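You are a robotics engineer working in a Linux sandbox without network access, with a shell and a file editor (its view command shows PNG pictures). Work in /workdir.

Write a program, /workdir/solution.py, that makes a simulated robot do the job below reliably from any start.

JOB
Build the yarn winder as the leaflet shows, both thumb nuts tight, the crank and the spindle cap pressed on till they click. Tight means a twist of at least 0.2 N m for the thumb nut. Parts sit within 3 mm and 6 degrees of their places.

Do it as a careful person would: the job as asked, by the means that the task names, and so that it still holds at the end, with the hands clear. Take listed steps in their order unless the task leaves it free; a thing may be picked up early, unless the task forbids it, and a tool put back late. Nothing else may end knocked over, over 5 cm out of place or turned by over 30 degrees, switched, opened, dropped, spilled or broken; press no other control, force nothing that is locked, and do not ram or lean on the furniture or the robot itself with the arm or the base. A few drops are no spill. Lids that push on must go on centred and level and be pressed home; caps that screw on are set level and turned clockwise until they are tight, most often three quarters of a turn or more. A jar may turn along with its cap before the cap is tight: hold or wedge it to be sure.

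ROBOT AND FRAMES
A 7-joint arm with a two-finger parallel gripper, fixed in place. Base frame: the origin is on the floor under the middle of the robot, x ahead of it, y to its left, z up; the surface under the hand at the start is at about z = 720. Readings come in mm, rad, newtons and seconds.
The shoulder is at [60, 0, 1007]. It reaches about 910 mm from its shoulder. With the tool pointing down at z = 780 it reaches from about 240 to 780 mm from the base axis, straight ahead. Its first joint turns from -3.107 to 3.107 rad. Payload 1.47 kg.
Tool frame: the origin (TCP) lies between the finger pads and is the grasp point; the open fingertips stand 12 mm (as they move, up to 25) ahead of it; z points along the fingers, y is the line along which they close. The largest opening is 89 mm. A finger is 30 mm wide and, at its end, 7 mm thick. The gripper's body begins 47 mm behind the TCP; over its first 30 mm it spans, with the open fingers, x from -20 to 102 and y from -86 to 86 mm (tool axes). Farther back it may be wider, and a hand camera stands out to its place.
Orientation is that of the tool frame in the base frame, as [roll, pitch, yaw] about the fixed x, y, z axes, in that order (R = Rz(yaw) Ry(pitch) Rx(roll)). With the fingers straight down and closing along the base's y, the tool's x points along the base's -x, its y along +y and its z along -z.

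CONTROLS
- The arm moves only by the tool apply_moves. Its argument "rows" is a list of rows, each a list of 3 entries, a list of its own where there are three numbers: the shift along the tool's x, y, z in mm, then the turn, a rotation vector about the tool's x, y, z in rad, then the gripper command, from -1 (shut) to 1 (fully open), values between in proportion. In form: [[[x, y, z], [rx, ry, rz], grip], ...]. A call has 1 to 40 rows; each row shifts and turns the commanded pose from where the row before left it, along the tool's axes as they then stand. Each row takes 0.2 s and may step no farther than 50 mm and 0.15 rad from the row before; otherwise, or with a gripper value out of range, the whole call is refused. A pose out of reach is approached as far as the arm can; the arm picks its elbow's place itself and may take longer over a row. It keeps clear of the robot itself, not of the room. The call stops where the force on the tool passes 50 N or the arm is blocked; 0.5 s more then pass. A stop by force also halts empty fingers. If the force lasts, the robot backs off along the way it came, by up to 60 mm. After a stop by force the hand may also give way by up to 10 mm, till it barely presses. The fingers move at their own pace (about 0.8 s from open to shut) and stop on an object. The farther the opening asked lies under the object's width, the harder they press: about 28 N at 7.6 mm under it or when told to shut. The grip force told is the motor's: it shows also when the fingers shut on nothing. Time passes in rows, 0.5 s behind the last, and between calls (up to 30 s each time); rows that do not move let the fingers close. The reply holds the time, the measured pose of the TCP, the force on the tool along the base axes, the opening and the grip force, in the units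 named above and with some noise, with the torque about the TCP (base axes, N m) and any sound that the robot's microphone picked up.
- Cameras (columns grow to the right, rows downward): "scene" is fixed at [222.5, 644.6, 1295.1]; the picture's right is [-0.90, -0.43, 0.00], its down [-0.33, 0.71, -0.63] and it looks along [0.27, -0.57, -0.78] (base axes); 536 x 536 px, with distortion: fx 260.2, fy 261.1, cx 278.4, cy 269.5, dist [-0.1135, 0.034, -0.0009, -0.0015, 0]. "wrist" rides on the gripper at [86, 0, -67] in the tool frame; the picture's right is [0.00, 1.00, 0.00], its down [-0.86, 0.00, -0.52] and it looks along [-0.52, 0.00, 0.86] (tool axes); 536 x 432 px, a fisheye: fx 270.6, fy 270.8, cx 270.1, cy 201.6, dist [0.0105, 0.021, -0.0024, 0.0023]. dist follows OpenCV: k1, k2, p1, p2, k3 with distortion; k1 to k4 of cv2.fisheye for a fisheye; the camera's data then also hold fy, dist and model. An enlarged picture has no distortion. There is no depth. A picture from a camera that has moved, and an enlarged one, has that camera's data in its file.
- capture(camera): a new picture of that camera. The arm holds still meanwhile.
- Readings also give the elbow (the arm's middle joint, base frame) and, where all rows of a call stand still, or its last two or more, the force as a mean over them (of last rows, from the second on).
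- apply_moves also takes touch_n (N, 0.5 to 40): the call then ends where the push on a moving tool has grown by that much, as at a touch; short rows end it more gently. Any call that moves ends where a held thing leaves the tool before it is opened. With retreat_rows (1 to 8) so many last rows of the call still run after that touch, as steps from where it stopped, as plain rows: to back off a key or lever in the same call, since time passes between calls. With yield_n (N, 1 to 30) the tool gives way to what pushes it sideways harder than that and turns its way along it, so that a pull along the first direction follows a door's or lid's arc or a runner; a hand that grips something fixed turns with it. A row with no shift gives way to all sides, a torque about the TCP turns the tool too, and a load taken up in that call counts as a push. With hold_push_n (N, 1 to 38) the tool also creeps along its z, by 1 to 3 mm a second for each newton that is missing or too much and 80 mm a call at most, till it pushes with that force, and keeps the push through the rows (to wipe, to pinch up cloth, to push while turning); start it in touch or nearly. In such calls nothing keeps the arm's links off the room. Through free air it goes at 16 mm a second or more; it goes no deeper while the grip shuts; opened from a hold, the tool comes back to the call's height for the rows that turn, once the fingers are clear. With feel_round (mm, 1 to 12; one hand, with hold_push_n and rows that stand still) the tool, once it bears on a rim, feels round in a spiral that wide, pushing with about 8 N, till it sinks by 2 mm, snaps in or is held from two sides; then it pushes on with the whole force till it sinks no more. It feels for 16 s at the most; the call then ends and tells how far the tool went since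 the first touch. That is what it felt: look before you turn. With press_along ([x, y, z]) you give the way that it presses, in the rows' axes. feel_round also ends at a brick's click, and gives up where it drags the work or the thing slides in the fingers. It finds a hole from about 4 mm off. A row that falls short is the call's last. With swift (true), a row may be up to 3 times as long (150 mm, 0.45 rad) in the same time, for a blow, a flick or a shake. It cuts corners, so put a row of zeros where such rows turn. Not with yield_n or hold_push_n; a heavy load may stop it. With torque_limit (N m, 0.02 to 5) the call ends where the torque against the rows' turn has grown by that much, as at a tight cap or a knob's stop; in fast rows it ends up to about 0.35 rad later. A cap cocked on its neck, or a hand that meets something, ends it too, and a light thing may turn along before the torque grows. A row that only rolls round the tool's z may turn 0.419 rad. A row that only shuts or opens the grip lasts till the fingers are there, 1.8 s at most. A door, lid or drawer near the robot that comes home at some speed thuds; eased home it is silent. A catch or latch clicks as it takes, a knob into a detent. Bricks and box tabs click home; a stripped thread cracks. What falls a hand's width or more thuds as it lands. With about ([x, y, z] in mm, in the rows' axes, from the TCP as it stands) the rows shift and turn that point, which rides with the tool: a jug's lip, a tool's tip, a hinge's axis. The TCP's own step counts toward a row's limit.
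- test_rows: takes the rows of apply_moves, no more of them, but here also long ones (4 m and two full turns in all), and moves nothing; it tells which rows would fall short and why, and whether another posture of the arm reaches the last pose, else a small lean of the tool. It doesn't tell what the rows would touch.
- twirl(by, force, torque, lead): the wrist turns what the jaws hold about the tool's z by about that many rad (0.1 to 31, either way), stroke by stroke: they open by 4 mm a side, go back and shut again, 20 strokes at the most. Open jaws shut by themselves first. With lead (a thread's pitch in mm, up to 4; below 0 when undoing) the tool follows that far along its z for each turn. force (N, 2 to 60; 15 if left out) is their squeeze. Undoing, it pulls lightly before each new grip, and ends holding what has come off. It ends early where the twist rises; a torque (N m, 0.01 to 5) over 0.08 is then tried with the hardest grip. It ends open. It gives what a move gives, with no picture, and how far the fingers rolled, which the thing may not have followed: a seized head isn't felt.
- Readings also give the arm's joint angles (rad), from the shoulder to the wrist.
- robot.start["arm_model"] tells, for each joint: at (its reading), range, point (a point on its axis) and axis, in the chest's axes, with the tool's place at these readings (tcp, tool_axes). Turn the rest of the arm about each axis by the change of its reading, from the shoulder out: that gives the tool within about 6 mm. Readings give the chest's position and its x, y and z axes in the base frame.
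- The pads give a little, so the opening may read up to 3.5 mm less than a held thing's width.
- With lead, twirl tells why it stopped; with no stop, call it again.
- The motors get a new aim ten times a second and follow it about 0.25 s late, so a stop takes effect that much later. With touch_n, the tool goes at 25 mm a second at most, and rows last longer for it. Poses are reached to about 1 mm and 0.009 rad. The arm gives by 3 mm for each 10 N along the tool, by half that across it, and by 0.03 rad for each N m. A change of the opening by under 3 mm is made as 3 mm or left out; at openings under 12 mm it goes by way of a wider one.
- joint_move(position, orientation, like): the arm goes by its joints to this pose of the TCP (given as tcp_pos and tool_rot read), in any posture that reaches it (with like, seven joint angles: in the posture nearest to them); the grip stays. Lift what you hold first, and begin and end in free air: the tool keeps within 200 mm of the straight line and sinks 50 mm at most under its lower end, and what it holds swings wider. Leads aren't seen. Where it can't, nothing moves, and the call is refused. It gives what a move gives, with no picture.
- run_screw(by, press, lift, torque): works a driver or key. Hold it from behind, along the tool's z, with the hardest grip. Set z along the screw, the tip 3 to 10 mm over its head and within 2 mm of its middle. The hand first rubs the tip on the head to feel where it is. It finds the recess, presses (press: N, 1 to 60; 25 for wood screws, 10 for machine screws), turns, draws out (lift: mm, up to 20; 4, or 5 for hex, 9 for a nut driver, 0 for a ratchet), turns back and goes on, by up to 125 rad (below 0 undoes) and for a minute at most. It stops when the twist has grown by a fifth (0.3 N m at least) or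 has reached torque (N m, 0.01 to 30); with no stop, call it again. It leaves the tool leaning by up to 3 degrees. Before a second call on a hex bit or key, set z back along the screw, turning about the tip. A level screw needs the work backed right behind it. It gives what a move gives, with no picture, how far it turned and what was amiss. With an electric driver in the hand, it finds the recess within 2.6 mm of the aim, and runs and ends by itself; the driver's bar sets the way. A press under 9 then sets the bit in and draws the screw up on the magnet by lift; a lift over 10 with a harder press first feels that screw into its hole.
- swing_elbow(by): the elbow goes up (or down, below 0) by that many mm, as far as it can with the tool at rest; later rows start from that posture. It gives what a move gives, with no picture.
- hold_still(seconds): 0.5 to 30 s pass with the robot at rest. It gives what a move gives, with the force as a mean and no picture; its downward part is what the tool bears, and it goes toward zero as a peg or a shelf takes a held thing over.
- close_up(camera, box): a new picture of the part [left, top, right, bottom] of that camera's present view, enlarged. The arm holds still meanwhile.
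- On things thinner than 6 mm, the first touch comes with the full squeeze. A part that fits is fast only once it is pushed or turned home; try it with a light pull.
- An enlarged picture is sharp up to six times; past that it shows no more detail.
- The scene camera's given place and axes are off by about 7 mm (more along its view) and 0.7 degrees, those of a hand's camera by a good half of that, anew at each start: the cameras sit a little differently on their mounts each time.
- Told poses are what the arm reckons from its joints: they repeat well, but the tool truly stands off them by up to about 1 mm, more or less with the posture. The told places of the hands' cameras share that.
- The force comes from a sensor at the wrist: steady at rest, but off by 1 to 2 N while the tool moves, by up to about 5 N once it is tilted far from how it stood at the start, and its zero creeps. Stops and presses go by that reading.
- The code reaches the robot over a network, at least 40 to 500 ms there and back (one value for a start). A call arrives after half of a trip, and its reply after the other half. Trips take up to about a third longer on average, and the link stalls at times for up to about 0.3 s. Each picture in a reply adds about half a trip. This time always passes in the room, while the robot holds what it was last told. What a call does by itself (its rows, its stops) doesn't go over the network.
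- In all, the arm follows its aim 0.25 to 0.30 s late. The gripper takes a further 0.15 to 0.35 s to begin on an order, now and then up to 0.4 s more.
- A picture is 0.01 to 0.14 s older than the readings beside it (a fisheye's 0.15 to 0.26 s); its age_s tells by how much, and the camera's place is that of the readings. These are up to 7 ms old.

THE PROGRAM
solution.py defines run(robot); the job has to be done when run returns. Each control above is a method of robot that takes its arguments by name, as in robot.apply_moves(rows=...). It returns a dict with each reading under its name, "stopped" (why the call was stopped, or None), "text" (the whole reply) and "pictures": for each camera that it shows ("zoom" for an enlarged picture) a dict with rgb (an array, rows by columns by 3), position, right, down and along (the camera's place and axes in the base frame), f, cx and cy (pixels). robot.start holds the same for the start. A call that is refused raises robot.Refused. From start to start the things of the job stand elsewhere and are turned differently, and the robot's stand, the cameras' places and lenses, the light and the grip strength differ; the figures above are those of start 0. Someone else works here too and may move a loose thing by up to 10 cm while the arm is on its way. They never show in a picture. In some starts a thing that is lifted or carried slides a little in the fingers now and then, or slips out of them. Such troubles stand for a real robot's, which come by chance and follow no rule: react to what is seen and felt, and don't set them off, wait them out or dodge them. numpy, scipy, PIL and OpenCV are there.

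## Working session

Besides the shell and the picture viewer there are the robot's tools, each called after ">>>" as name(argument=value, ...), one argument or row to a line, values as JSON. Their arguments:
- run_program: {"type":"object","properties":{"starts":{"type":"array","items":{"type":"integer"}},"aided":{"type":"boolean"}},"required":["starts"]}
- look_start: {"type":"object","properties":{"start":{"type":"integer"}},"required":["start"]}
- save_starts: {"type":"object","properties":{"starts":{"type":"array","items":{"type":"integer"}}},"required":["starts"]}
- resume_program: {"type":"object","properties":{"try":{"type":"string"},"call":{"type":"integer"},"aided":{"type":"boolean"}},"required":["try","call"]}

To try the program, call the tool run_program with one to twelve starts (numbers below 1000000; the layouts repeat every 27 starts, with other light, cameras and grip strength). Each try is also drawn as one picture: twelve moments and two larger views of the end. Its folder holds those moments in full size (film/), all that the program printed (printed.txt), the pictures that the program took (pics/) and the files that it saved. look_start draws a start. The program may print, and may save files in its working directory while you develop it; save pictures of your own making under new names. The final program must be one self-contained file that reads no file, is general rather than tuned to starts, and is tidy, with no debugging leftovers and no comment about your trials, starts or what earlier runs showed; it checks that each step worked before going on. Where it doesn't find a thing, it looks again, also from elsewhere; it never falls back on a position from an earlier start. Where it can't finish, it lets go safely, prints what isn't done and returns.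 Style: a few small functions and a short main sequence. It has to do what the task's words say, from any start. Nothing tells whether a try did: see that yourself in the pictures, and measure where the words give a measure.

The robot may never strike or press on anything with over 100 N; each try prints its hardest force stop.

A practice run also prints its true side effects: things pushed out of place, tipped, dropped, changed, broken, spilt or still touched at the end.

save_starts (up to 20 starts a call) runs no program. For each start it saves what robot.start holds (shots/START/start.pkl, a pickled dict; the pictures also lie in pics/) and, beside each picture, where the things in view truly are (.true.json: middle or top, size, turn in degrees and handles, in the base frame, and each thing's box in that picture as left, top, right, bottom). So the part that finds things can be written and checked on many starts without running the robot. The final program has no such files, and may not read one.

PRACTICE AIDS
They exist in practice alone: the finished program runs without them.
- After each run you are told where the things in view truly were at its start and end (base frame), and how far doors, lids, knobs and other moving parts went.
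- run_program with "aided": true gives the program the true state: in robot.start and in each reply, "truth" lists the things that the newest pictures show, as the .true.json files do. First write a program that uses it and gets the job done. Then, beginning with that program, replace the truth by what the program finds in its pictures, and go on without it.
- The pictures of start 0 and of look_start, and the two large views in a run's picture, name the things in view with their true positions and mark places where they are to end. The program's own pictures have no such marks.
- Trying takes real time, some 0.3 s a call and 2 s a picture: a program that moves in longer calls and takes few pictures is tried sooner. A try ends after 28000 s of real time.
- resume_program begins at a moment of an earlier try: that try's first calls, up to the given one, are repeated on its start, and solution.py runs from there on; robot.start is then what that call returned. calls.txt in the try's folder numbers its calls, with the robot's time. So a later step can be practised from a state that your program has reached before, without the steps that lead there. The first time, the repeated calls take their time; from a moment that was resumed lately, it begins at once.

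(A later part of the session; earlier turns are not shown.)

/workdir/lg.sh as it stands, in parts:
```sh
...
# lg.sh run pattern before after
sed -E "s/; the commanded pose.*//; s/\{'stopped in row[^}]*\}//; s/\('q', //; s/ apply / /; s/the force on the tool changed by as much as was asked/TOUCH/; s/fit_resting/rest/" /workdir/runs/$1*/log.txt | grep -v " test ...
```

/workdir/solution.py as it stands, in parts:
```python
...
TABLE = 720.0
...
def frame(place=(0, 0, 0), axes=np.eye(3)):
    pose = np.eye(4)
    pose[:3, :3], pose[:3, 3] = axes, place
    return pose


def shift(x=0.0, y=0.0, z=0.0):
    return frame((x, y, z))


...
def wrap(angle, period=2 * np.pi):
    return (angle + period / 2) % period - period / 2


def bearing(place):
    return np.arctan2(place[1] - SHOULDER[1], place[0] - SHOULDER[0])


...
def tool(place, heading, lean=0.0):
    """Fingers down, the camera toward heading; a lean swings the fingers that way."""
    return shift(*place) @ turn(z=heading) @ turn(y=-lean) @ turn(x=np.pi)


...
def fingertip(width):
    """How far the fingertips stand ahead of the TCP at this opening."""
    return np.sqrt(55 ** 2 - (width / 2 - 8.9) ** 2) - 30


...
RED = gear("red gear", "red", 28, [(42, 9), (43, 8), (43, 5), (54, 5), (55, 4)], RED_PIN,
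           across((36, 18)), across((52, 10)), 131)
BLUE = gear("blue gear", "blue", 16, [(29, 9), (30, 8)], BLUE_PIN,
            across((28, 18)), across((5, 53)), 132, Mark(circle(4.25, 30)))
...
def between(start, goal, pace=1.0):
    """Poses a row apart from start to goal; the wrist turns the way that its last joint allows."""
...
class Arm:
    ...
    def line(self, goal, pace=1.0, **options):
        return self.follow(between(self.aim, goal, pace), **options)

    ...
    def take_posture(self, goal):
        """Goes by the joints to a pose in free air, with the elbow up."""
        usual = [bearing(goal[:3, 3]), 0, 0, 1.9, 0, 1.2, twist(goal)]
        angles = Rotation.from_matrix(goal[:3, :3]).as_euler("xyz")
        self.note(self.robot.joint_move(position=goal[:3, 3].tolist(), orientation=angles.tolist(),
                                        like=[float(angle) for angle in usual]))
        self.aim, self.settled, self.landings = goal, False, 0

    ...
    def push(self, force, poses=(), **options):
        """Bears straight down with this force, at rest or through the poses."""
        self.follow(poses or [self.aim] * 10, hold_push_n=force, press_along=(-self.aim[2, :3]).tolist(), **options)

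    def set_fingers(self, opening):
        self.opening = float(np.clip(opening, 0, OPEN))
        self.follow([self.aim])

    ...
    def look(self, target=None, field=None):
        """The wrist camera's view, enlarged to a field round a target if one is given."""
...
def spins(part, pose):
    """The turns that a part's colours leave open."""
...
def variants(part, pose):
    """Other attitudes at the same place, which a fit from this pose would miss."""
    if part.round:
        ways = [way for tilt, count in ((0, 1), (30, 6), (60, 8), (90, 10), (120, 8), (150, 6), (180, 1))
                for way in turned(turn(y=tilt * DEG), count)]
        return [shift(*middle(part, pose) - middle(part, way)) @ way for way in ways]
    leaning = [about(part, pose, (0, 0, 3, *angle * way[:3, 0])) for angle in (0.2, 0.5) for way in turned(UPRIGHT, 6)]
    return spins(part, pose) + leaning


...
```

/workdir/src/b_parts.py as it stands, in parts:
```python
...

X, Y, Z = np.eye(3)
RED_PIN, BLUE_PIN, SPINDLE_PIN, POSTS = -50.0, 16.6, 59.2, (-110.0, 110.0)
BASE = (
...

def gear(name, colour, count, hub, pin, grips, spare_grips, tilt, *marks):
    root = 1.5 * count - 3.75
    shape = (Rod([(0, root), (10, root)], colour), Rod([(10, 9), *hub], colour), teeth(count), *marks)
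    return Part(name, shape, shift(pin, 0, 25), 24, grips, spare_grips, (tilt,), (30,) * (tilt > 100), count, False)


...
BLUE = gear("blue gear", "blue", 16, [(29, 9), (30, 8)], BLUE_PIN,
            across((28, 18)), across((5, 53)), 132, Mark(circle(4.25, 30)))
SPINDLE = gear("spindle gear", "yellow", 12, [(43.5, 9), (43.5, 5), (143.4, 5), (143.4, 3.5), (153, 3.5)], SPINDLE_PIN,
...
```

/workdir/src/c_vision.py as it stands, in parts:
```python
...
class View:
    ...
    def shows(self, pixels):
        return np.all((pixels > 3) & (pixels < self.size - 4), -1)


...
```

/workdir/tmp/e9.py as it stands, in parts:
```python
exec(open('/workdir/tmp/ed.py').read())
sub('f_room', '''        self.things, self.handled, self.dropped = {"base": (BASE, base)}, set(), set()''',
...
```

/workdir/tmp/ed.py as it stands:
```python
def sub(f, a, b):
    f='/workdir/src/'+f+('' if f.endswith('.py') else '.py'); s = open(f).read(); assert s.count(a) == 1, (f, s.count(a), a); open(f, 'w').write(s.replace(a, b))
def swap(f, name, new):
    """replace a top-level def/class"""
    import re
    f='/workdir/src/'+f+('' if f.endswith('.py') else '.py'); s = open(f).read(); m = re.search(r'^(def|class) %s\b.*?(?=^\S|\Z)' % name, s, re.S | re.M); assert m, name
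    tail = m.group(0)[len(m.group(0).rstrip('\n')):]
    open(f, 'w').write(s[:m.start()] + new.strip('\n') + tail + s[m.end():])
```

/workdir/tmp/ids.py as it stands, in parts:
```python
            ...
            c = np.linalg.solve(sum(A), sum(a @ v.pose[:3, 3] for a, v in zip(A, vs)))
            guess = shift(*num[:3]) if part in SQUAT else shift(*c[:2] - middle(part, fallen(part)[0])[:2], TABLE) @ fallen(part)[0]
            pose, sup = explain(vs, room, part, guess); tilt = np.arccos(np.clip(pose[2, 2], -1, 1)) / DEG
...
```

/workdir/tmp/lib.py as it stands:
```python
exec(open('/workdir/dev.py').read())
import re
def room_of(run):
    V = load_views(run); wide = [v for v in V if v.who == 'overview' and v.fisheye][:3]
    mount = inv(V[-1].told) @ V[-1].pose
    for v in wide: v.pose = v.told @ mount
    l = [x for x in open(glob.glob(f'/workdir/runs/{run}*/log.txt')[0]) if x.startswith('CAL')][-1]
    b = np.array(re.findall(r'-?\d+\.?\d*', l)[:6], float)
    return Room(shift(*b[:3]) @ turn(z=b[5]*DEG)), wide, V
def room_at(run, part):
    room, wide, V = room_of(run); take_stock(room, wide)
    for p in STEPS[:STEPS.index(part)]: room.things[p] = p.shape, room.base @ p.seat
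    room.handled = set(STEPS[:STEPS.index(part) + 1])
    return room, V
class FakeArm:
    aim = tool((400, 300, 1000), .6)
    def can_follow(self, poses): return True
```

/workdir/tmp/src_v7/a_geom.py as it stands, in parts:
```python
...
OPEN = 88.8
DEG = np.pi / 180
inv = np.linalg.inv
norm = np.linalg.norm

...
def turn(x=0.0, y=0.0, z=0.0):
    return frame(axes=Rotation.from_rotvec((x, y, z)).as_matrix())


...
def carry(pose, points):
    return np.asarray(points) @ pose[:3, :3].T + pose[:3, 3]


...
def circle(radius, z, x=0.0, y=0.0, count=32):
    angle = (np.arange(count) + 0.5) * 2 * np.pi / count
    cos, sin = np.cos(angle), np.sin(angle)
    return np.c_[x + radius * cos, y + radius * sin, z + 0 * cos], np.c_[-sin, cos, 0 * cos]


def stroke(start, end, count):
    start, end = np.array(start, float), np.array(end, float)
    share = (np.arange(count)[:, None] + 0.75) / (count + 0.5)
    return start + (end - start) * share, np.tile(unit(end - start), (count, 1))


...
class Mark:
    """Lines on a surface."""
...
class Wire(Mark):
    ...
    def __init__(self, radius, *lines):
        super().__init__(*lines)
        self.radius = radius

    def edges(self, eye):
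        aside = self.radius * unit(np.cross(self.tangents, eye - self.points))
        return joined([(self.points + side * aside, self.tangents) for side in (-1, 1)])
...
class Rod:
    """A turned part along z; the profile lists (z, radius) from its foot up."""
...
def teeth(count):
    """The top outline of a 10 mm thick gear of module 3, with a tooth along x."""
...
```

View /workdir/tmp/a.png

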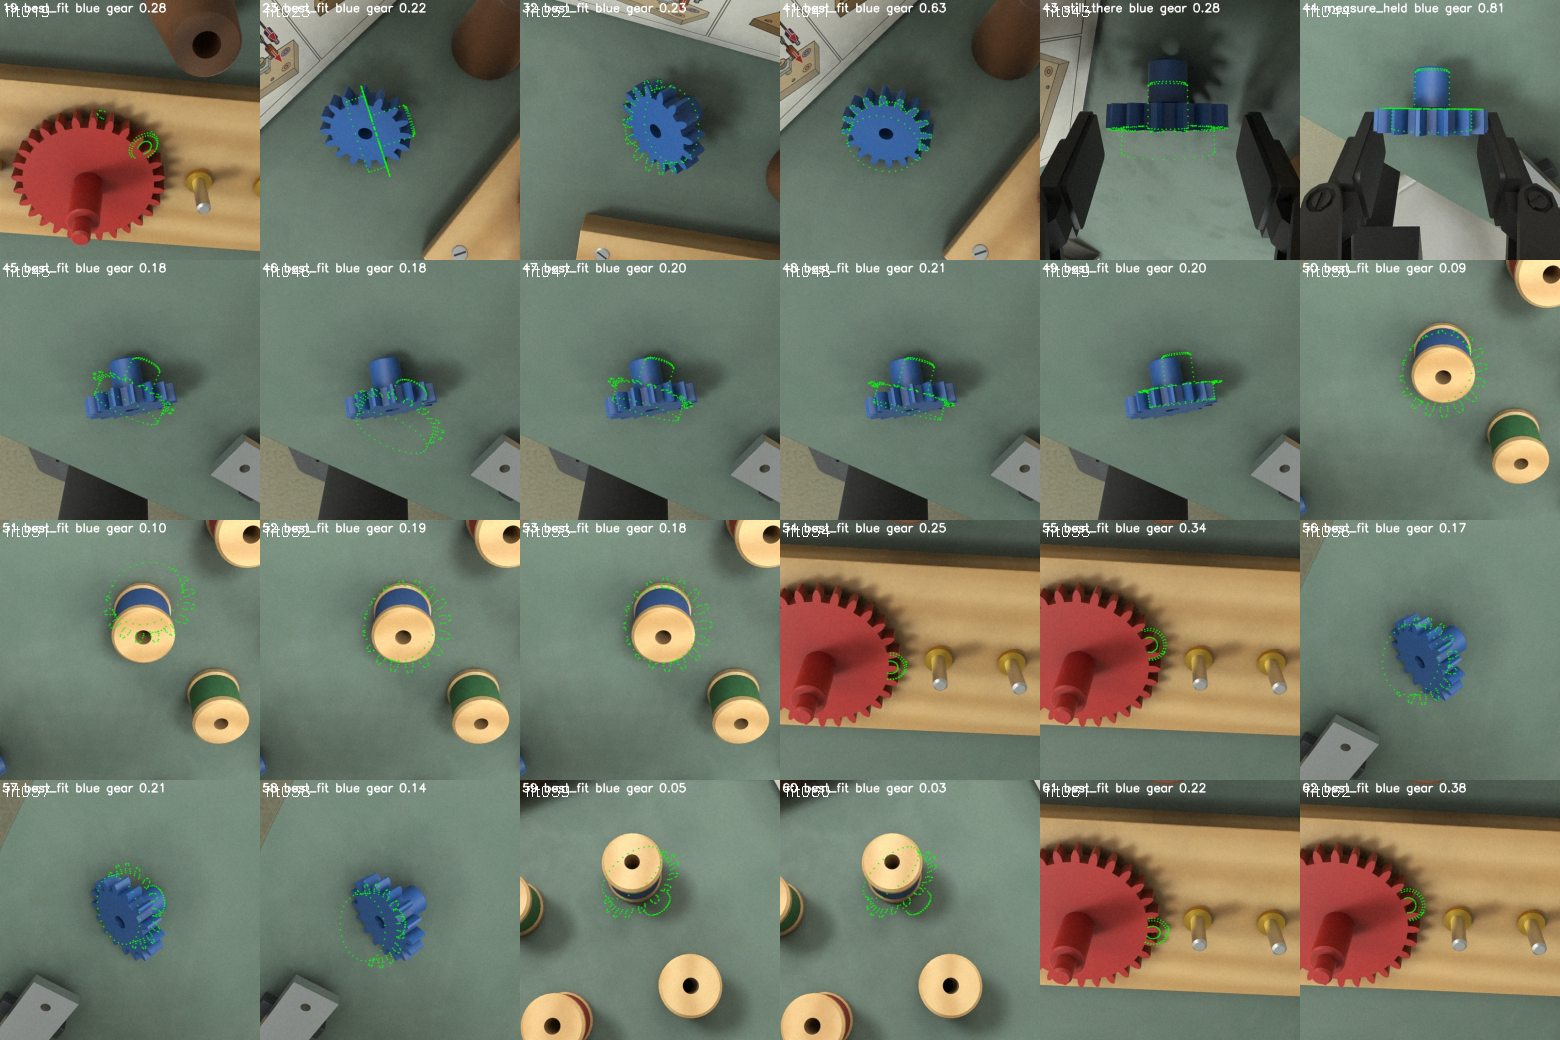

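```bash
cd /workdir && cat tmp/mc.sh; cat tmp/mc.py; cat dev.py
```

```text
export OMP_NUM_THREADS=1 OPENBLAS_NUM_THREADS=1; cd /workdir
timeout 570 python3 tmp/mc.py $1 $3 ${4:-0} $5 > tmp/mc_a.txt 2>&1 &
timeout 570 python3 tmp/mc.py $2 $3 ${4:-0} $5 > tmp/mc_b.txt 2>&1; wait
cat tmp/mc_a.txt tmp/mc_b.txt | cut -c1-170
"""mc.py part-indices n seed : drop parts at random and see whether the planner gets them home"""
exec(open('/workdir/dev.py').read())
ROOMS = pickle.load(open('/workdir/tmp/rooms.pkl', 'rb')); BY = {p.name: p for p in STEPS}
FIX = {'base': BASE, 'block': GUIDE_BLOCK, 'rest': BRIDGE_REST}
def make_room(run, part):
    d = ROOMS[run]; room = Room(d['base']); g = room.grid; room.__dict__.update(d); room.grid = g; room.clutter = d['clutter'].copy(); room.handled = {part}
    room.things = {BY.get(k, k): (BY[k].shape if k in BY else FIX[k], v) for k, v in d['things'].items()}
    for p in STEPS[:STEPS.index(part)]: room.things[p] = p.shape, room.base @ p.seat
    return room
class FakeArm:
    aim = tool((400, 300, 1000), .6)
    def can_follow(self, poses): return True
steps = []
def take(arm, room, part, plan): steps.append('%s w%.0f l%.0f/%.0f c%.0f' % ('', plan.width, lean_of(plan.pick) / DEG, lean_of(plan.place) / DEG, plan.cost)); arm.part = part
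def set_down(arm, room, place):
    part = arm.part; up = max(fallen(part) + laid_out(part), key=lambda w: -abs(w[2, 2] - place[2, 2]))
    low = carry(place, skin(part.shape, 2))[:, 2].min() - TABLE; steps[-1] += ' t%.0f h%.0f' % (np.arccos(np.clip(place[2, 2], -1, 1)) / DEG, low)
    if part not in (BRIDGE,): place = shift(z=-low) @ place
    if abs(up[2, 2] - place[2, 2]) > .09: place = shift(*place[:2, 3], TABLE) @ (resting(part, turn(y=50 * DEG)) if part in NUTS else UPRIGHT)
    room.things[part] = part.shape, place
def solve(room, part):
    arm = FakeArm(); steps.clear()
    for _ in range(5):
        plan = choose(arm, room, part, part.grips, seats(room, part))
        if plan: take(arm, room, part, plan); return True
        try: move_aside(arm, room, part)
        except Trouble: return False
    return False
def drop(room, part, rng):
    a, b = room.things[part][1][:2, 3], (room.base @ part.seat)[:2, 3]
    H = np.maximum(room.relief(room.others(part)), room.clutter); ways = [w for w in fallen(part) if not (part is RED and w[2, 2] < 0)]
    way = turn(z=rng.uniform(0, 7)) @ ways[rng.integers(len(ways))]; way = resting(part, way @ turn(z=rng.uniform(0, 7) * rng.integers(2))) if part in (*GUIDES, SPINDLE, BLUE) else way; way = shift(*-middle(part, way)[:2]) @ way
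    pts = carry(way, skin(part.shape, 3)); free = lambda p: H[room.grid.cells(pts[:, :2] + p)].max() < 1 and room.top[room.grid.cells(pts[:, :2] + p)].all()
    for n in range(100000):
        p = a + (b - a) * rng.uniform(0, 1) + rng.normal(0, 25 + n / 10, 2)
        if free(p): break
    d = unit(rng.normal(size=2))
    for _ in range(int(rng.exponential(70 if abs(way[2, 2]) < .5 and part in (CAP, CONE, *NUTS) else 25))):
        if not free(p + d): break
        p = p + d
    return shift(*p, TABLE) @ way
if __name__ == '__main__':
    for i in map(int, sys.argv[1].split(',')):
        part = STEPS[i]; res = []; t = time.time(); fails = []
        for k in range(int(sys.argv[2])):
            rng = np.random.default_rng([i, k, int(sys.argv[3])]); run = list(ROOMS)[rng.integers(len(ROOMS))]
            room = make_room(run, part)
            if part not in room.things: continue
            P = drop(room, part, rng); room.things[part] = part.shape, P
            ok = solve(room, part); tilt = round(np.arccos(np.clip(P[2, 2], -1, 1)) / DEG); res.append((tilt, ok, len(steps)))
            if not ok: fails.append((run, P, len(steps)))
            if not ok or len(sys.argv) > 4: print('   ', 'ok  ' if ok else 'FAIL', k, run, 'tilt', tilt, (inv(room.base) @ P)[:2, 3].round(), 'r%.0f' % norm(P[:2, 3] - SHOULDER[:2]), steps, flush=True)
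        pickle.dump(fails, open(f'/workdir/tmp/fails{i}.pkl', 'wb'))
        print(part.name, {t_: '%d/%d (%.1f steps)' % (sum(r[1] for r in res if r[0] == t_), sum(r[0] == t_ for r in res), np.mean([r[2] for r in res if r[0] == t_])) for t_ in sorted({r[0] for r in res})}, '%.0fs' % (time.time() - t), flush=True)
"""offline helpers: exec the sources"""
import glob, json, pickle, sys, time
for _f in sorted(glob.glob('/workdir/src/[a-y]_*.py')): exec(compile(open(_f).read(), _f, 'exec'))
np.set_printoptions(precision=2, suppress=True, linewidth=160)
def pic(run, n):
    f = glob.glob(f'/workdir/runs/{run}*/pics/{n:03d}_*.json')[0]
    c = {k: (np.array(v) if isinstance(v, list) else v) for k, v in json.load(open(f)).items()}
    c['rgb'] = cv2.imread(f[:-4]+'png')[:, :, ::-1].copy(); return c
def draw(view, shape, pose, s=1, img=None, col=(0,255,0), others=()):
    im = cv2.resize(view.rgb[:, :, ::-1], None, fx=s, fy=s, interpolation=cv2.INTER_CUBIC) if img is None else img
    for u in outline(view, shape, pose, view.pose, others)[1]:
        cv2.circle(im, (int(((u[0]+.5)*s-.5)*16), int(((u[1]+.5)*s-.5)*16)), 14, col, -1, cv2.LINE_AA, 4)
    return im
def sheet(ims, cols, size, out='/workdir/tmp/a.png'):
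    o = []
    for a in ims:
        h, w = a.shape[:2]; s = size/max(h, w); a = cv2.resize(a, (int(w*s), int(h*s)), interpolation=cv2.INTER_AREA)
        b = np.zeros((size, size, 3), np.uint8); b[:a.shape[0], :a.shape[1]] = a; o.append(b)
    while len(o) % cols: o.append(o[0]*0)
    cv2.imwrite(out, np.vstack([np.hstack(o[i:i+cols]) for i in range(0, len(o), cols)]))
def fit_dims(views, make, D, pose, sigma, search=3, rounds=(3,2,1.5,1,.7,.5,.5)):
    """coordinate-wise dims fit by numeric derivative of edge points (same count assumed)"""
    keys = list(D); d = np.array([D[k] for k in keys], float); d0=d.copy()
    pose, sup = fit_pose(views, make(D), pose, sigma, search)
    errs=[np.zeros(3) for v in views]
    for mm in rounds:
        A=[];b=[];W=[]; n=len(d)+6+3*len(views)
        for i,v in enumerate(views):
            def px(z, keep=None):
                P=shift(*(errs[i]+z[len(d)+6+3*i:][:3]))@pose@nudge(z[len(d):len(d)+6]); sh=make(dict(zip(keys,d+z[:len(d)])))
                p,t=joined([q.edges(carry(inv(P),v.pose[:3,3])) for q in sh]); return carry(P,p),carry(P,p+.1*t),sh,P
            w,w2,sh,P=px(np.zeros(n)); u=v.project(w); N=unit(v.project(w2)-u)[:,::-1]*(-1,1)
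            k=v.shows(u)&in_sight(w,v.pose[:3,3],[(sh,P)]); sc=v.focal[0]/np.median(norm(w-v.pose[:3,3],axis=1))
            o,wt=nearest_edges(v,u[k],N[k],max(2,mm*sc)); J=np.zeros((k.sum(),n))
            for j in list(range(len(d)+6))+list(range(len(d)+6+3*i,len(d)+9+3*i)):
                for e in (1e-4,-1e-4):
                    q=px(np.eye(n)[j]*e)[0]
                    if len(q)==len(w): J[:,j]=((v.project(q)-u)*N).sum(1)[k]/e; break
            A.append(J/sc);b.append(o/sc);W.append(wt)
        A=np.vstack(A);b=np.concatenate(b);W=np.concatenate(W); pr=np.r_[[1.5]*len(d),np.maximum(sigma,1e-6),[.1]*3*len(views)]; z=np.zeros(n)
        cur=np.r_[d-d0,np.zeros(6),np.concatenate(errs)]
        for it in range(6):
            w=W/(1+((b-A@z)/max(.15,mm/2*.7**it))**2)**2/.3**2
            z=np.linalg.solve(A.T*w@A+np.diag(1/pr**2),A.T*w@b-cur/pr**2)
        d=d+z[:len(d)]; pose=pose@nudge(z[len(d):len(d)+6]); errs=[e+z[len(d)+6+3*i:][:3] for i,e in enumerate(errs)]
    return dict(zip(keys,d.round(2).tolist())), pose
def load_survey(run):
    S = pickle.load(open(glob.glob(f'/workdir/runs/{run}/survey.pkl')[0], 'rb'))
    V = [View(s['pic'], cover=[(hand_shape(89, 12), s['tool'])]) for s in S[1:]]
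    return S[0]['base'], View(S[0]['pic']), V[0::2], V[1::2]
def truth(start):
    T = {}
    for s in (start % 27, start % 27 + 27):
        for f in glob.glob(f'/workdir/shots/{s}/pics/*.true.json'):
            got = {}
            for t in json.load(open(f))['things']: got.setdefault(t['name'], []).append(t)
            for k, v in got.items():
                if len(v) > len(T.get(k, [])): T[k] = v
    return T
def room_pic(room):
    H = np.maximum(room.relief(room.others()), room.clutter)
    im = cv2.applyColorMap(np.clip(np.sqrt(H)*15, 0, 255).astype(np.uint8), cv2.COLORMAP_TURBO); im[~room.top] //= 3
    for n, o in room.walls: im[room.grid.places @ n[:2] < o] = 200
    return im[::-1, ::-1].copy()
def desc(P): return '(%.0f %.0f %.0f h%.0f l%.0f)' % (*P[:3,3], heading_of(P)/DEG, np.arcsin(P[2,0])/DEG)
class LazyView(View):
    def __init__(self, f, c):
        p = {k: (np.array(v) if isinstance(v, list) else v) for k, v in json.load(open(f)).items()}
        p['rgb'] = np.ones((9, 9, 3), np.uint8); w = round(c['width'])
        View.__init__(self, p, cover=[(hand_shape(w, round(fingertip(w))), c['tool'])]); del self.rgb, self.tone, self.size, self.table; self.earlier = None
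        self.file, self.pose, self.call, self.who, self.tool, self.width = f, c['pose'], c['call'], c['who'], c['tool'], w
        assert norm(self.told - c['told']) < 0.5
    def __getattr__(self, name):
        if name not in ('rgb', 'tone', 'size', 'table'): raise AttributeError(name)
        self.rgb = cv2.imread(self.file[:-4] + 'png')[:, :, ::-1].copy(); self.size = np.array(self.rgb.shape[1::-1])
        self.tone = cv2.GaussianBlur(np.sqrt(self.rgb.astype(np.float32) + 4), (0, 0), 0.8)
        self.table = table_colour(2 * np.log(self.tone[::3, ::3]), self.earlier and self.earlier.table); return getattr(self, name)
def load_views(run):
    d = glob.glob(f'/workdir/runs/{run}*')[0]; out = []
    files = sorted((f for f in glob.glob(d + '/pics/*.json') if not f.endswith('true.json')), key=lambda f: (int(f.split('/')[-1].split('_')[0]), f))
    meta = pickle.load(open(d + '/views.pkl', 'rb')); files = files[len(files) - len(meta):]
    V = [LazyView(f, c) for c, f in zip(meta, files)]; last = None
    for v in V:
        v.earlier = last if not v.fisheye else None
        if v.fisheye: last = v
    return V
```

```bash
cd /workdir && python3 - <<'E'
exec(open('/workdir/tmp/ed.py').read())
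swap('a_geom','teeth','''
class Teeth(Mark):
    """The outline of a 10 mm thick gear of module 3, with a tooth along x, on the face that shows."""

    def __init__(self, count):
        pitch, lines = 1.5 * count, []
        for k, side in product(range(count), (-1, 1)):
            flank = carry(turn(z=2 * np.pi * k / count), [
                (pitch - 3.5, 2.3 * side, 0), (pitch - 0.3, 2.0 * side, 0),
                (pitch + 0.3, 1.85 * side, 0), (pitch + 2.5, 0.7 * side, 0)])
            lines += [stroke(*flank[:2], 2), stroke(*flank[2:], 2)]
        super().__init__(*lines, circle(4.25, 0))

    def edges(self, eye):
        return (self.points, self.tangents) if eye[2] < 5 else (self.points[:-32] + 10 * Z, self.tangents[:-32])

    def skin(self, gap):
        return np.vstack([self.points, self.points + 10 * Z])
''')
sub('a_geom','''        super().__init__(*lines, circle(4.25, 0))

    def edges(self, eye):
        return (self.points, self.tangents) if eye[2] < 5 else (self.points[:-32] + 10 * Z, self.tangents[:-32])
''','''        super().__init__(*lines)

    def edges(self, eye):
        return self.points + 10 * Z * (eye[2] > 5), self.tangents
''')
sub('b_parts','''    shape = (Rod([(0, root), (10, root)], colour), Rod([(10, 9), *hub], colour), teeth(count), *marks)
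''','''    shape = (Rod([(0, root), (10, root)], colour), Rod([(10, 9), *hub], colour), Teeth(count),
             Mark(circle(4.25, 0), *bores))
''')
sub('b_parts','spare_grips, tilt, *marks):','spare_grips, tilt, *bores):')
sub('b_parts','132, Mark(circle(4.25, 30)))','132, circle(4.25, 30))')
sub('b_parts','X, Y, Z = np.eye(3)\n','')
sub('a_geom','DEG = np.pi / 180\n','DEG = np.pi / 180\nX, Y, Z = np.eye(3)\n')
E
sed -i 's/guess = shift(\*num\[:3\]) if part in SQUAT else/guess = shift(*num[:2], TABLE) if part in SQUAT else/' tmp/ids.py
time python3 tmp/ids.py 027_start49:2,3,6,7,10,13
```

```text
027_start49 2 blue gear old [493.77, 626.23, 753.15, 117.0, 0.12] new [493.3 624.2 747.1] 132 0.86 42s   <<<<
027_start49 3 blue gear old [503.7, 622.8, 750.49, 132.0, 0.19] new [493.3 624.3 747.6] 132 0.82 34s   <<<<
027_start49 6 blue gear old [485.85, 626.05, 753.91, 132.0, 0.64] new [500.3 622.2 740.5] 48 0.46 51s   <<<<
027_start49 7 blue gear old [183.46, 476.47, 735.87, 122.0, 0.23] new [183.3 478.6 746.1] 131 0.70 20s   <<<<
027_start49 10 blue gear old [180.48, 473.59, 746.07, 132.0, 0.11] new [183.4 478.8 746.5] 131 0.70 29s   <<<<
027_start49 13 blue gear old [185.24, 469.54, 742.5, 135.0, 0.12] new [183.5 478.7 746.1] 131 0.69 26s   <<<<
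real	3m30.663s
user	3m28.697s
sys	0m3.322s
```

View /workdir/tmp/a.png

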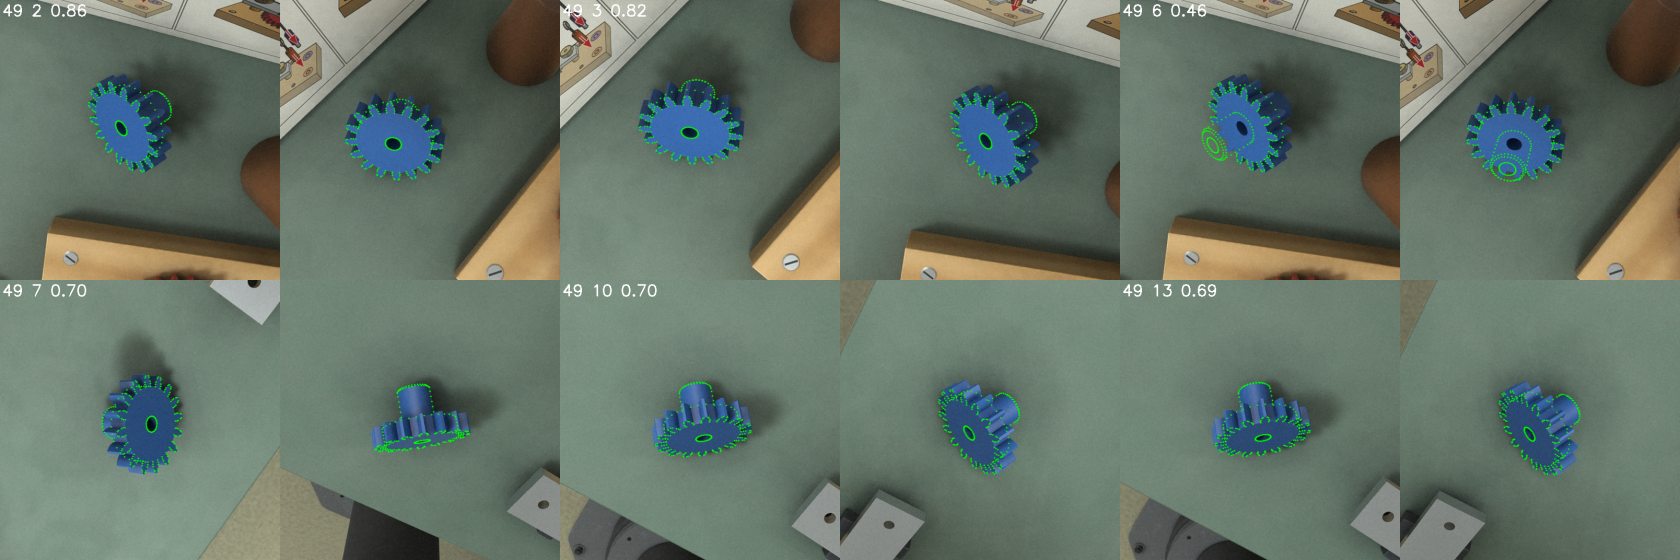

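```bash
cd /workdir && python3 - <<'E'
exec(open('/workdir/tmp/ed.py').read())
sub('h_bench','''    return spins(part, pose) + leaning
''','''    return spins(part, pose) + leaning + [pose @ shift(z=10) @ turn(x=np.pi)] * (part in (RED, BLUE))
''')
E
cat src/[a-y]_*.py > solution.py; cat >> solution.py <<'E'

def run(robot):
    arm = Arm(robot)
    way = 0.6
    arm.line(frame((400, 250, 1050), (turn(z=way - bearing(arm.pose[:3, 3])) @ arm.pose)[:3, :3]))
    arm.take_posture(tool((400, 250, 1000), way))
    arm.set_fingers(0)
    for name, x, y, h, dx, dy, force, lean in [("nut", 337, 166, 14, -25, 25, 2, 0), ("nut2", 616, 395, 14, -25, 25, 5, 0), ("cap", 385, 288, 18, -20, 20, 2, 0),
                                  ("platter", 559, 116, 18, -25, -25, 4, 0), ("crank", 460, 242, 22, 20, -20, 3, 0)]:
        pose = tool((x, y, TABLE + h + fingertip(0) + 12), np.arctan2(dy, dx) if abs(wrap(np.arctan2(dy, dx) - way)) < 1.7 else np.arctan2(-dy, -dx))
        arm.line(frame((*arm.aim[:2, 3], 900), arm.aim[:3, :3]))
        arm.line(frame((x, y, 900), pose[:3, :3]))
        arm.line(pose, 0.5)
        arm.line(shift(z=-20) @ pose, 1 / 16, touch_n=2)
        print(name, arm.pose[:3, 3], arm.reply["ft_force"])
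        for k in range(3):
            arm.push(force, between(arm.aim, shift(dx / 3, dy / 3, 0) @ arm.aim, 1 / 20))
            print("   ", arm.pose[:3, 3], arm.reply["ft_force"], arm.reply["stopped"])
    arm.line(frame((*arm.aim[:2, 3], 1000), arm.aim[:3, :3]))
    arm.line(tool((400, 250, 1100), way)); arm.look()
E
```

```text
(no output)
```

>>> run_program(
  starts=[48],
  aided=true,
)

```text
start 48: the program ran to its end; ended at 80 s after 42 calls; force stops 0; side effects: none; picture: runs/028_start48/film.png
truly, at the start (base frame, mm): red gear middle [170.0, 426.0, 747.0], turned -39.0 degrees; blue gear middle [525.0, 518.0, 735.0], turned 56.0 degrees; spindle gear middle [762.0, 255.0, 796.0], turned -78.0 degrees; gear bridge middle [364.0, 223.0, 734.0], turned -45.0 degrees; cone platter middle [559.0, 116.0, 729.0], turned -51.0 degrees; winding cone middle [669.0, 342.0, 761.0], turned -166.0 degrees; tall yarn guide middle [722.0, 106.0, 794.0], turned 19.0 degrees; short yarn guide middle [665.0, 87.0, 772.0], turned 19.0 degrees; thumb nut middle [337.0, 166.0, 727.0], turned 16.0 degrees; thumb nut middle [616.0, 395.0, 727.0], turned 8.0 degrees; winder crank middle [460.0, 242.0, 730.0], turned 161.0 degrees; spindle cap middle [385.0, 288.0, 729.0], turned -164.0 degrees; blue braiding bobbin middle [106.0, 502.0, 738.0], turned -45.0 degrees; green braiding bobbin middle [167.0, 547.0, 738.0], turned -45.0 degrees; red braiding bobbin middle [53.0, 555.0, 738.0], turned -45.0 degrees; yellow braiding bobbin middle [114.0, 600.0, 738.0], turned -45.0 degrees
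truly, at the end (base frame, mm): red gear middle [170.0, 426.0, 747.0], turned -39.0 degrees; blue gear middle [525.0, 518.0, 735.0], turned 56.0 degrees; spindle gear middle [762.0, 255.0, 796.0], turned -78.0 degrees; gear bridge middle [364.0, 223.0, 734.0], turned -45.0 degrees; cone platter middle [537.0, 92.0, 729.0], turned -51.0 degrees; winding cone middle [669.0, 342.0, 761.0], turned -166.0 degrees; tall yarn guide middle [722.0, 106.0, 794.0], turned 19.0 degrees; short yarn guide middle [665.0, 87.0, 772.0], turned 19.0 degrees; thumb nut middle [317.0, 188.0, 727.0], turned 16.0 degrees; thumb nut middle [593.0, 420.0, 727.0], turned 8.0 degrees; winder crank middle [476.0, 234.0, 730.0], turned 164.0 degrees; spindle cap middle [366.0, 308.0, 729.0], turned -164.0 degrees; bridge rest middle [364.0, 223.0, 725.0], turned -45.0 degrees
nut [337.7 166.3 758.3] [0.2, -0.1, 0.6]
    [328.7 174.3 758.4] [-0.2, 0.2, 0.2] None
    [320.3 183.4 758.4] [0.1, -0.1, 0.3] None
    [312.1 191.7 758.4] [0.2, -1.8, 3.0] None
nut2 [617.  394.7 758.3] [0.2, 0.1, 0.6]
    [610.9 402.8 758.4] [1.2, -1.5, 4.8] None
    [602.4 410.5 758.3] [0.8, -2.4, 5.8] None
    [594.1 419.3 758.5] [1.7, -1.1, 4.5] None
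cap [385.1 288.2 762.3] [0.2, -0.1, 0.6]
    [378.7 295.1 762.2] [1.1, -0.8, 2.4] None
    [371.7 301.7 762.2] [0.9, -0.5, 2.2] None
    [365.1 308.3 762.4] [1.1, -0.5, 2.4] None
platter [559.6 116.2 762.4] [-0.1, 0.1, 0.9]
    [553.  108.9 762.6] [1.0, 1.6, 4.5] None
    [544.4 100.2 762.3] [1.1, 1.5, 4.3] None
    [535.4  92.1 762.5] [1.1, 1.7, 4.4] None
crank [460.6 242.4 763.5] [0.2, 0.2, -0.4]
    [467.7 234.9 764.5] [-1.8, -0.7, 5.0] None
    [474.7 228.8 765.5] [-1.2, 1.4, 3.9] None
    [479.4 222.1 766.1] [-2.9, 1.0, 4.4] None
```

```bash
cd /workdir && grep -n "SWEEP\|PEAK" runs/027_start28/log.txt | cut -c1-120; n=$(grep -n "PEAK 0.21" runs/027_start28/log.txt | head -1 | cut -d: -f1); sed -n "$((n-22)),$((n+50))p" runs/027_start28/log.txt | sed -E "s/; the commanded pose.*//; s/_follow2<//; s/ apply / /; s/\{'torque_limit': 0.17\}/TL/" | cut -c1-150
```

```text
190:SWEEP 24 (433.8 506.1 794.8 h122.3 l0.0) (433.8 506.1 794.8 h-9.5 l0.0)
274:PEAK 0.32
315:SWEEP 17 (595.6 350.5 798.3 h-0.9 l-15.0) (589.3 344.6 798.3 h-92.5 l-15.0)
492:PEAK 0.21
533:PEAK 0.20
566:PEAK 0.21
623:SWEEP 17 (595.8 350.3 798.3 h-0.9 l-15.0) (589.6 344.4 798.3 h-92.6 l-15.0)
672:PEAK 0.14
733:PEAK 0.20
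758:PEAK 0.28
  #494 wind_back 1  t1072 (595.7 350.4 798.0 h-0.8 l-14.8) F [-1.4, 1.0, 1.5] T [0.02, -0.13, 0.0] w 25.9   
  #495 screw_down 17 TL t1075 (594.7 346.3 797.9 h-48.5 l-14.9) F [0.5, 1.7, 0.1] T [-0.11, -0.08, -0.05] w 25.2 stopped in row 11: the torque grew by
  #496 wind_back 1  t1077 (594.6 346.3 797.8 h-48.5 l-14.9) F [-1.4, 0.5, 0.1] T [-0.09, -0.16, -0.02] w 36.4   
  #497 wind_back 9  t1079 (595.4 350.6 798.2 h-0.6 l-14.9) F [-0.9, 0.6, 0.1] T [-0.1, -0.1, 0.03] w 36.4   
  #498 wind_back 1  t1081 (595.6 350.3 798.4 h-0.7 l-14.9) F [-0.2, 1.0, 0.2] T [-0.18, -0.11, 0.05] w 25.9   
  #499 peak_twist<screw_down hold_ 0 {'seconds': 1} t1082 (595.6 350.3 798.4 h-0.7 l-14.9) F [-0.2, 0.6, 0.3] T [-0.1, -0.13, 0.05] w 25.9   
  #500 peak_twist 1  t1083 (595.5 350.2 798.4 h-3.6 l-14.9) F [-0.8, 0.2, 0.2] T [-0.17, -0.17, 0.15] w 25.9   
  #501 peak_twist 1  t1084 (595.5 350.3 798.4 h-6.4 l-14.9) F [-0.8, 0.4, 0.5] T [-0.09, -0.15, 0.13] w 25.9   
  #502 peak_twist 1  t1085 (595.2 350.1 798.3 h-9.8 l-14.9) F [-1.1, 0.3, 0.6] T [-0.07, -0.16, 0.08] w 25.5   
  #503 peak_twist 1  t1086 (595.3 349.8 798.3 h-12.6 l-14.9) F [-0.9, 2.8, 0.3] T [-0.03, -0.15, 0.0] w 25.5   
  #504 peak_twist 1  t1087 (595.4 349.3 798.2 h-15.2 l-15.0) F [-1.2, 3.2, 0.5] T [-0.05, -0.14, 0.1] w 25.2   
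  #505 peak_twist 1  t1088 (595.3 349.0 798.2 h-17.7 l-15.0) F [-1.0, 3.8, 0.4] T [-0.04, -0.19, 0.17] w 25.2   
  #506 peak_twist 1  t1088 (595.6 348.6 798.2 h-20.5 l-14.9) F [-0.9, 3.6, 0.3] T [-0.08, -0.1, 0.26] w 25.5   
  #507 peak_twist 1  t1089 (595.6 348.4 798.1 h-23.5 l-15.0) F [-1.0, 1.9, 0.1] T [-0.03, -0.22, 0.2] w 25.5   
  #508 peak_twist 1  t1090 (595.4 348.1 798.0 h-26.2 l-15.1) F [-0.6, 2.9, 0.3] T [0.03, -0.16, 0.21] w 25.5   
  #509 peak_twist 1  t1091 (595.7 347.7 798.1 h-29.3 l-14.9) F [0.9, 3.1, 0.5] T [-0.06, -0.19, 0.13] w 25.9   
  #510 peak_twist 1  t1092 (595.0 347.7 798.1 h-32.2 l-14.9) F [0.2, 3.1, 0.3] T [-0.01, -0.22, 0.12] w 25.9   
  #511 peak_twist 1  t1092 (595.0 347.4 798.1 h-35.5 l-15.0) F [1.0, 4.5, 0.2] T [-0.06, -0.2, 0.1] w 25.9   
  #512 peak_twist 1  t1093 (594.9 347.2 798.0 h-38.3 l-15.0) F [1.7, 4.1, 0.2] T [-0.01, -0.15, 0.06] w 25.9   
  #513 peak_twist 1  t1094 (594.2 347.2 798.0 h-41.1 l-15.0) F [1.6, 4.5, 0.4] T [-0.06, -0.12, 0.02] w 25.5   
  #514 peak_twist 1  t1095 (594.5 346.9 798.0 h-44.3 l-14.8) F [1.2, 4.2, 0.1] T [0.08, -0.23, -0.05] w 25.2   
  #515 peak_twist 1  t1096 (594.4 346.7 798.0 h-46.7 l-15.2) F [0.9, 4.2, 0.3] T [-0.03, -0.2, 0.1] w 25.2   
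PEAK 0.21
  #516 wind_back 1  t1098 (594.4 346.6 797.9 h-46.7 l-15.2) F [-0.8, 0.8, 0.5] T [-0.13, -0.11, 0.0] w 36.4   
  #517 wind_back 9  t1100 (595.3 349.2 798.7 h-1.2 l-15.0) F [-1.1, 0.5, 0.7] T [-0.08, -0.16, 0.03] w 36.4   
  #518 wind_back 1  t1101 (595.0 350.3 799.2 h-1.1 l-14.9) F [-1.0, 2.3, 1.3] T [0.05, -0.17, 0.0] w 25.9   
  #519 screw_down 17 TL t1105 (590.5 343.8 797.4 h-92.3 l-15.0) F [0.4, 0.4, 2.2] T [-0.06, -0.19, 0.07] w 25.9   
  #520 wind_back 1  t1107 (589.0 344.4 797.1 h-92.4 l-15.0) F [-1.2, 0.4, 0.2] T [-0.07, -0.15, -0.04] w 36.0   
  #521 wind_back 17  t1111 (595.8 350.6 798.5 h-1.1 l-15.1) F [-1.0, 0.3, 0.3] T [-0.06, -0.12, 0.02] w 36.0   
  #522 wind_back 1  t1112 (595.8 350.5 798.4 h-1.1 l-15.1) F [-0.9, 0.0, 0.3] T [-0.19, -0.12, 0.08] w 25.9   
  #523 screw_down 17 TL t1116 (590.5 344.0 796.9 h-92.5 l-15.0) F [1.0, 1.2, 0.4] T [-0.08, -0.18, 0.08] w 25.9   
  #524 wind_back 1  t1117 (589.5 343.8 796.6 h-92.5 l-15.0) F [-1.3, 0.4, 0.5] T [-0.08, -0.15, -0.04] w 36.0   
  #525 wind_back 17  t1121 (595.9 350.4 798.7 h-0.9 l-15.2) F [-0.9, 0.9, 0.2] T [-0.13, -0.12, 0.04] w 36.0   
  #526 wind_back 1  t1123 (595.8 350.3 798.6 h-0.9 l-15.2) F [-0.5, 1.6, 0.4] T [-0.08, -0.19, 0.06] w 25.9   
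  #527 screw_down 17 TL t1127 (590.4 344.5 796.7 h-92.5 l-15.0) F [1.6, 1.6, 0.4] T [-0.09, -0.23, 0.11] w 25.9   
  #528 wind_back 1  t1128 (590.0 344.0 796.3 h-92.6 l-14.8) F [-1.3, 0.7, 0.0] T [-0.11, -0.15, -0.03] w 36.0   
  #529 wind_back 17  t1132 (595.6 350.2 799.1 h-1.0 l-14.8) F [-1.2, -0.2, 0.6] T [0.0, -0.18, 0.0] w 36.0   
  #530 wind_back 1  t1134 (595.5 350.3 798.4 h-0.8 l-14.8) F [-1.6, -0.4, 0.4] T [-0.01, -0.23, 0.01] w 25.9   
  #531 screw_down 17 TL t1138 (590.4 345.1 796.9 h-92.4 l-15.3) F [2.7, 2.5, 0.2] T [-0.08, -0.17, 0.11] w 25.9   
  #532 wind_back 1  t1139 (589.4 344.9 797.0 h-92.5 l-15.1) F [-1.0, 0.4, 0.1] T [-0.07, -0.11, -0.04] w 36.0   
  #533 wind_back 17  t1143 (595.7 350.2 797.7 h-0.7 l-14.8) F [-1.1, 0.5, 0.4] T [-0.08, -0.14, 0.02] w 36.0   
  #534 wind_back 1  t1144 (595.8 350.5 797.9 h-0.7 l-14.7) F [-1.8, 0.7, 1.2] T [0.03, -0.13, 0.01] w 25.9   
  #535 screw_down 17 TL t1146 (595.5 348.8 797.7 h-21.1 l-15.2) F [-1.1, 0.6, 0.2] T [-0.1, -0.18, -0.02] w 25.2 stopped in row 6: the torque grew by 
  #536 wind_back 1  t1148 (595.5 348.9 797.7 h-21.1 l-15.1) F [-1.5, 0.4, 0.2] T [-0.08, -0.2, 0.01] w 36.4   
  #537 wind_back 5  t1150 (595.8 350.2 798.5 h-0.6 l-15.0) F [-1.3, 0.3, 0.2] T [-0.06, -0.16, 0.01] w 36.4   
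  #538 wind_back 1  t1151 (595.7 350.5 798.4 h-0.6 l-15.0) F [-1.7, 0.8, 1.0] T [0.03, -0.15, -0.01] w 25.9   
  #539 peak_twist<screw_down hold_ 0 {'seconds': 1} t1153 (595.7 350.5 798.4 h-0.6 l-15.0) F [-1.1, 1.8, 0.5] T [-0.15, -0.12, 0.09] w 25.9   
  #540 peak_twist 1  t1153 (595.4 350.3 798.4 h-3.2 l-15.0) F [-1.3, 1.2, 0.6] T [-0.07, -0.14, 0.18] w 25.9   
  #541 peak_twist 1  t1154 (595.5 350.0 798.3 h-6.2 l-15.0) F [-1.3, 0.6, 0.6] T [-0.04, -0.16, 0.16] w 25.9   
  #542 peak_twist 1  t1155 (595.3 349.8 798.3 h-9.2 l-15.1) F [-1.3, 0.9, 0.4] T [-0.11, -0.18, 0.12] w 25.9   
  #543 peak_twist 1  t1156 (595.3 349.4 798.4 h-12.1 l-15.0) F [-1.2, 2.9, 0.4] T [-0.1, -0.2, 0.07] w 25.5   
  #544 peak_twist 1  t1157 (595.3 349.2 798.4 h-15.0 l-15.1) F [-1.8, 3.2, 0.2] T [-0.02, -0.18, -0.01] w 25.5   
  #545 peak_twist 1  t1158 (595.4 348.9 798.3 h-17.8 l-15.1) F [-1.0, 3.8, 0.2] T [-0.04, -0.22, 0.06] w 25.2   
  #546 peak_twist 1  t1158 (595.6 348.7 798.2 h-20.5 l-15.0) F [-1.2, 2.8, 0.4] T [0.0, -0.14, 0.16] w 25.2   
  #547 peak_twist 1  t1159 (595.7 348.6 798.2 h-23.2 l-15.2) F [-0.9, 3.2, 0.5] T [0.01, -0.18, 0.29] w 25.5   
  #548 peak_twist 1  t1160 (595.4 348.4 798.2 h-26.3 l-15.0) F [-2.1, 3.2, 0.4] T [0.07, -0.22, 0.22] w 25.5   
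  #549 peak_twist 1  t1161 (595.5 347.9 798.3 h-28.8 l-15.1) F [-0.6, 3.5, 0.4] T [-0.04, -0.12, 0.21] w 25.5   
  #550 peak_twist 1  t1162 (594.9 347.9 798.4 h-32.0 l-15.0) F [-0.2, 4.6, 0.3] T [-0.11, -0.19, 0.16] w 25.9   
  #551 peak_twist 1  t1163 (595.0 347.4 798.5 h-35.1 l-15.1) F [1.1, 4.3, 0.7] T [0.01, -0.28, 0.09] w 25.9   
  #552 peak_twist 1  t1163 (594.7 347.4 798.5 h-37.6 l-15.0) F [0.7, 4.1, 0.3] T [0.02, -0.24, 0.08] w 25.9   
  #553 peak_twist 1  t1164 (594.7 347.1 798.4 h-40.8 l-15.1) F [0.9, 4.6, 0.2] T [-0.04, -0.17, 0.07] w 25.9   
  #554 peak_twist 1  t1165 (594.6 346.9 798.4 h-43.6 l-14.9) F [0.4, 4.7, 0.3] T [-0.07, -0.24, 0.0] w 25.5   
  #555 peak_twist 1  t1166 (594.6 346.3 798.6 h-46.6 l-15.1) F [1.2, 4.5, 0.4] T [-0.06, -0.21, -0.04] w 25.5   
PEAK 0.20
  #556 wind_back 1  t1167 (593.9 345.7 797.9 h-46.5 l-15.3) F [-1.4, 0.3, 0.2] T [-0.07, -0.18, -0.02] w 36.4   
  #557 wind_back 9  t1170 (595.5 350.3 798.0 h-1.0 l-14.6) F [-1.3, 0.6, 0.2] T [-0.1, -0.17, 0.03] w 36.4   
  #558 wind_back 1  t1171 (595.6 350.4 798.5 h-1.1 l-14.5) F [-1.3, 0.7, 0.4] T [-0.06, -0.24, 0.05] w 25.9   
  #559 screw_down 17 TL t1175 (590.6 344.9 797.6 h-92.4 l-15.2) F [1.0, 1.2, 0.7] T [-0.12, -0.32, 0.1] w 25.9   
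  #560 wind_back 1  t1176 (589.6 344.7 797.5 h-92.5 l-15.2) F [-1.2, 0.4, 0.5] T [-0.09, -0.15, -0.04] w 36.0   
  #561 wind_back 17  t1180 (595.5 350.4 798.0 h-1.1 l-14.8) F [-1.4, 0.3, 0.5] T [-0.06, -0.19, 0.01] w 36.0   
  #562 wind_back 1  t1182 (595.5 350.4 798.0 h-1.2 l-14.8) F [-1.5, 0.3, 0.7] T [-0.1, -0.14, 0.02] w 25.9   
  #563 screw_down 17 TL t1186 (590.6 344.6 797.3 h-92.4 l-14.9) F [1.4, 1.9, 0.4] T [-0.02, -0.27, 0.1] w 25.9   
  #564 wind_back 1  t1187 (589.4 344.1 797.2 h-92.4 l-14.9) F [-1.5, 0.3, 0.7] T [-0.08, -0.18, -0.05] w 36.0   
```

```bash
cd /workdir && python3 - <<'E'
import glob,re
for d in sorted(glob.glob('runs/02[67]_*')):
    out=[];zero=None;cur=[]
    for l in open(d+'/log.txt'):
        m=re.search(r'T \[([^\]]*)\] w ([\d.]+)',l)
        if l.startswith('SWEEP'): out.append('| l%s'%re.search(r' l(-?\d+)',l).group(1))
        if m and 'wind_back' in l and float(m.group(2))>33: zero=float(m.group(1).split(',')[2])
        if m and 'peak_twist' in l: cur.append(float(m.group(1).split(',')[2]))
        if l.startswith('PEAK'):
            v=max(cur)-zero
            if v>.1 or float(l.split()[1])>.1: out.append('%s>%.2f'%(l.split()[1][1:],v))
            cur=[]
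    print(d[5:],' '.join(out))
E
```

```text
026_start10 | l0 .31>0.35 | l-15 .34>0.31
026_start14 | l0 .32>0.37 | l-15 .33>0.29
026_start17 | l0 .20>0.30 .35>0.31 | l-15 .37>0.29
026_start23 | l0 .30>0.25 | l-15 .24>0.28 .37>0.29
026_start24 | l0 .34>0.30 | l-15 .18>0.22 .23>0.25 .25>0.29 .21>0.28 .21>0.26 | l-15 .28>0.28
026_start25 | l0 .22>0.33 .26>0.28 .34>0.28 | l-15 .30>0.26
026_start26 | l0 .37>0.34 | l-15 .29>0.34
026_start4 | l0 .29>0.32 | l-15 .20>0.30 | l-15 .30>0.25
027_start27 | l0 .31>0.23 | l-15 .38>0.35
027_start28 | l0 .32>0.27 | l-15 .21>0.23 .20>0.28 .21>0.22 | l-15 .14>0.25 .20>0.25 .28>0.26
027_start30 | l0 .31>0.34 | l-15 .27>0.36 .31>0.29
027_start45 | l0 .25>0.26 .29>0.29 | l-15 .18>0.26 .32>0.24
027_start46 | l0 .26>0.32 .33>0.26 | l-15 .27>0.34 .31>0.25
027_start47 | l0 .32>0.39 | l-15 .31>0.29
027_start48 | l0 .30>0.27
027_start49 
```

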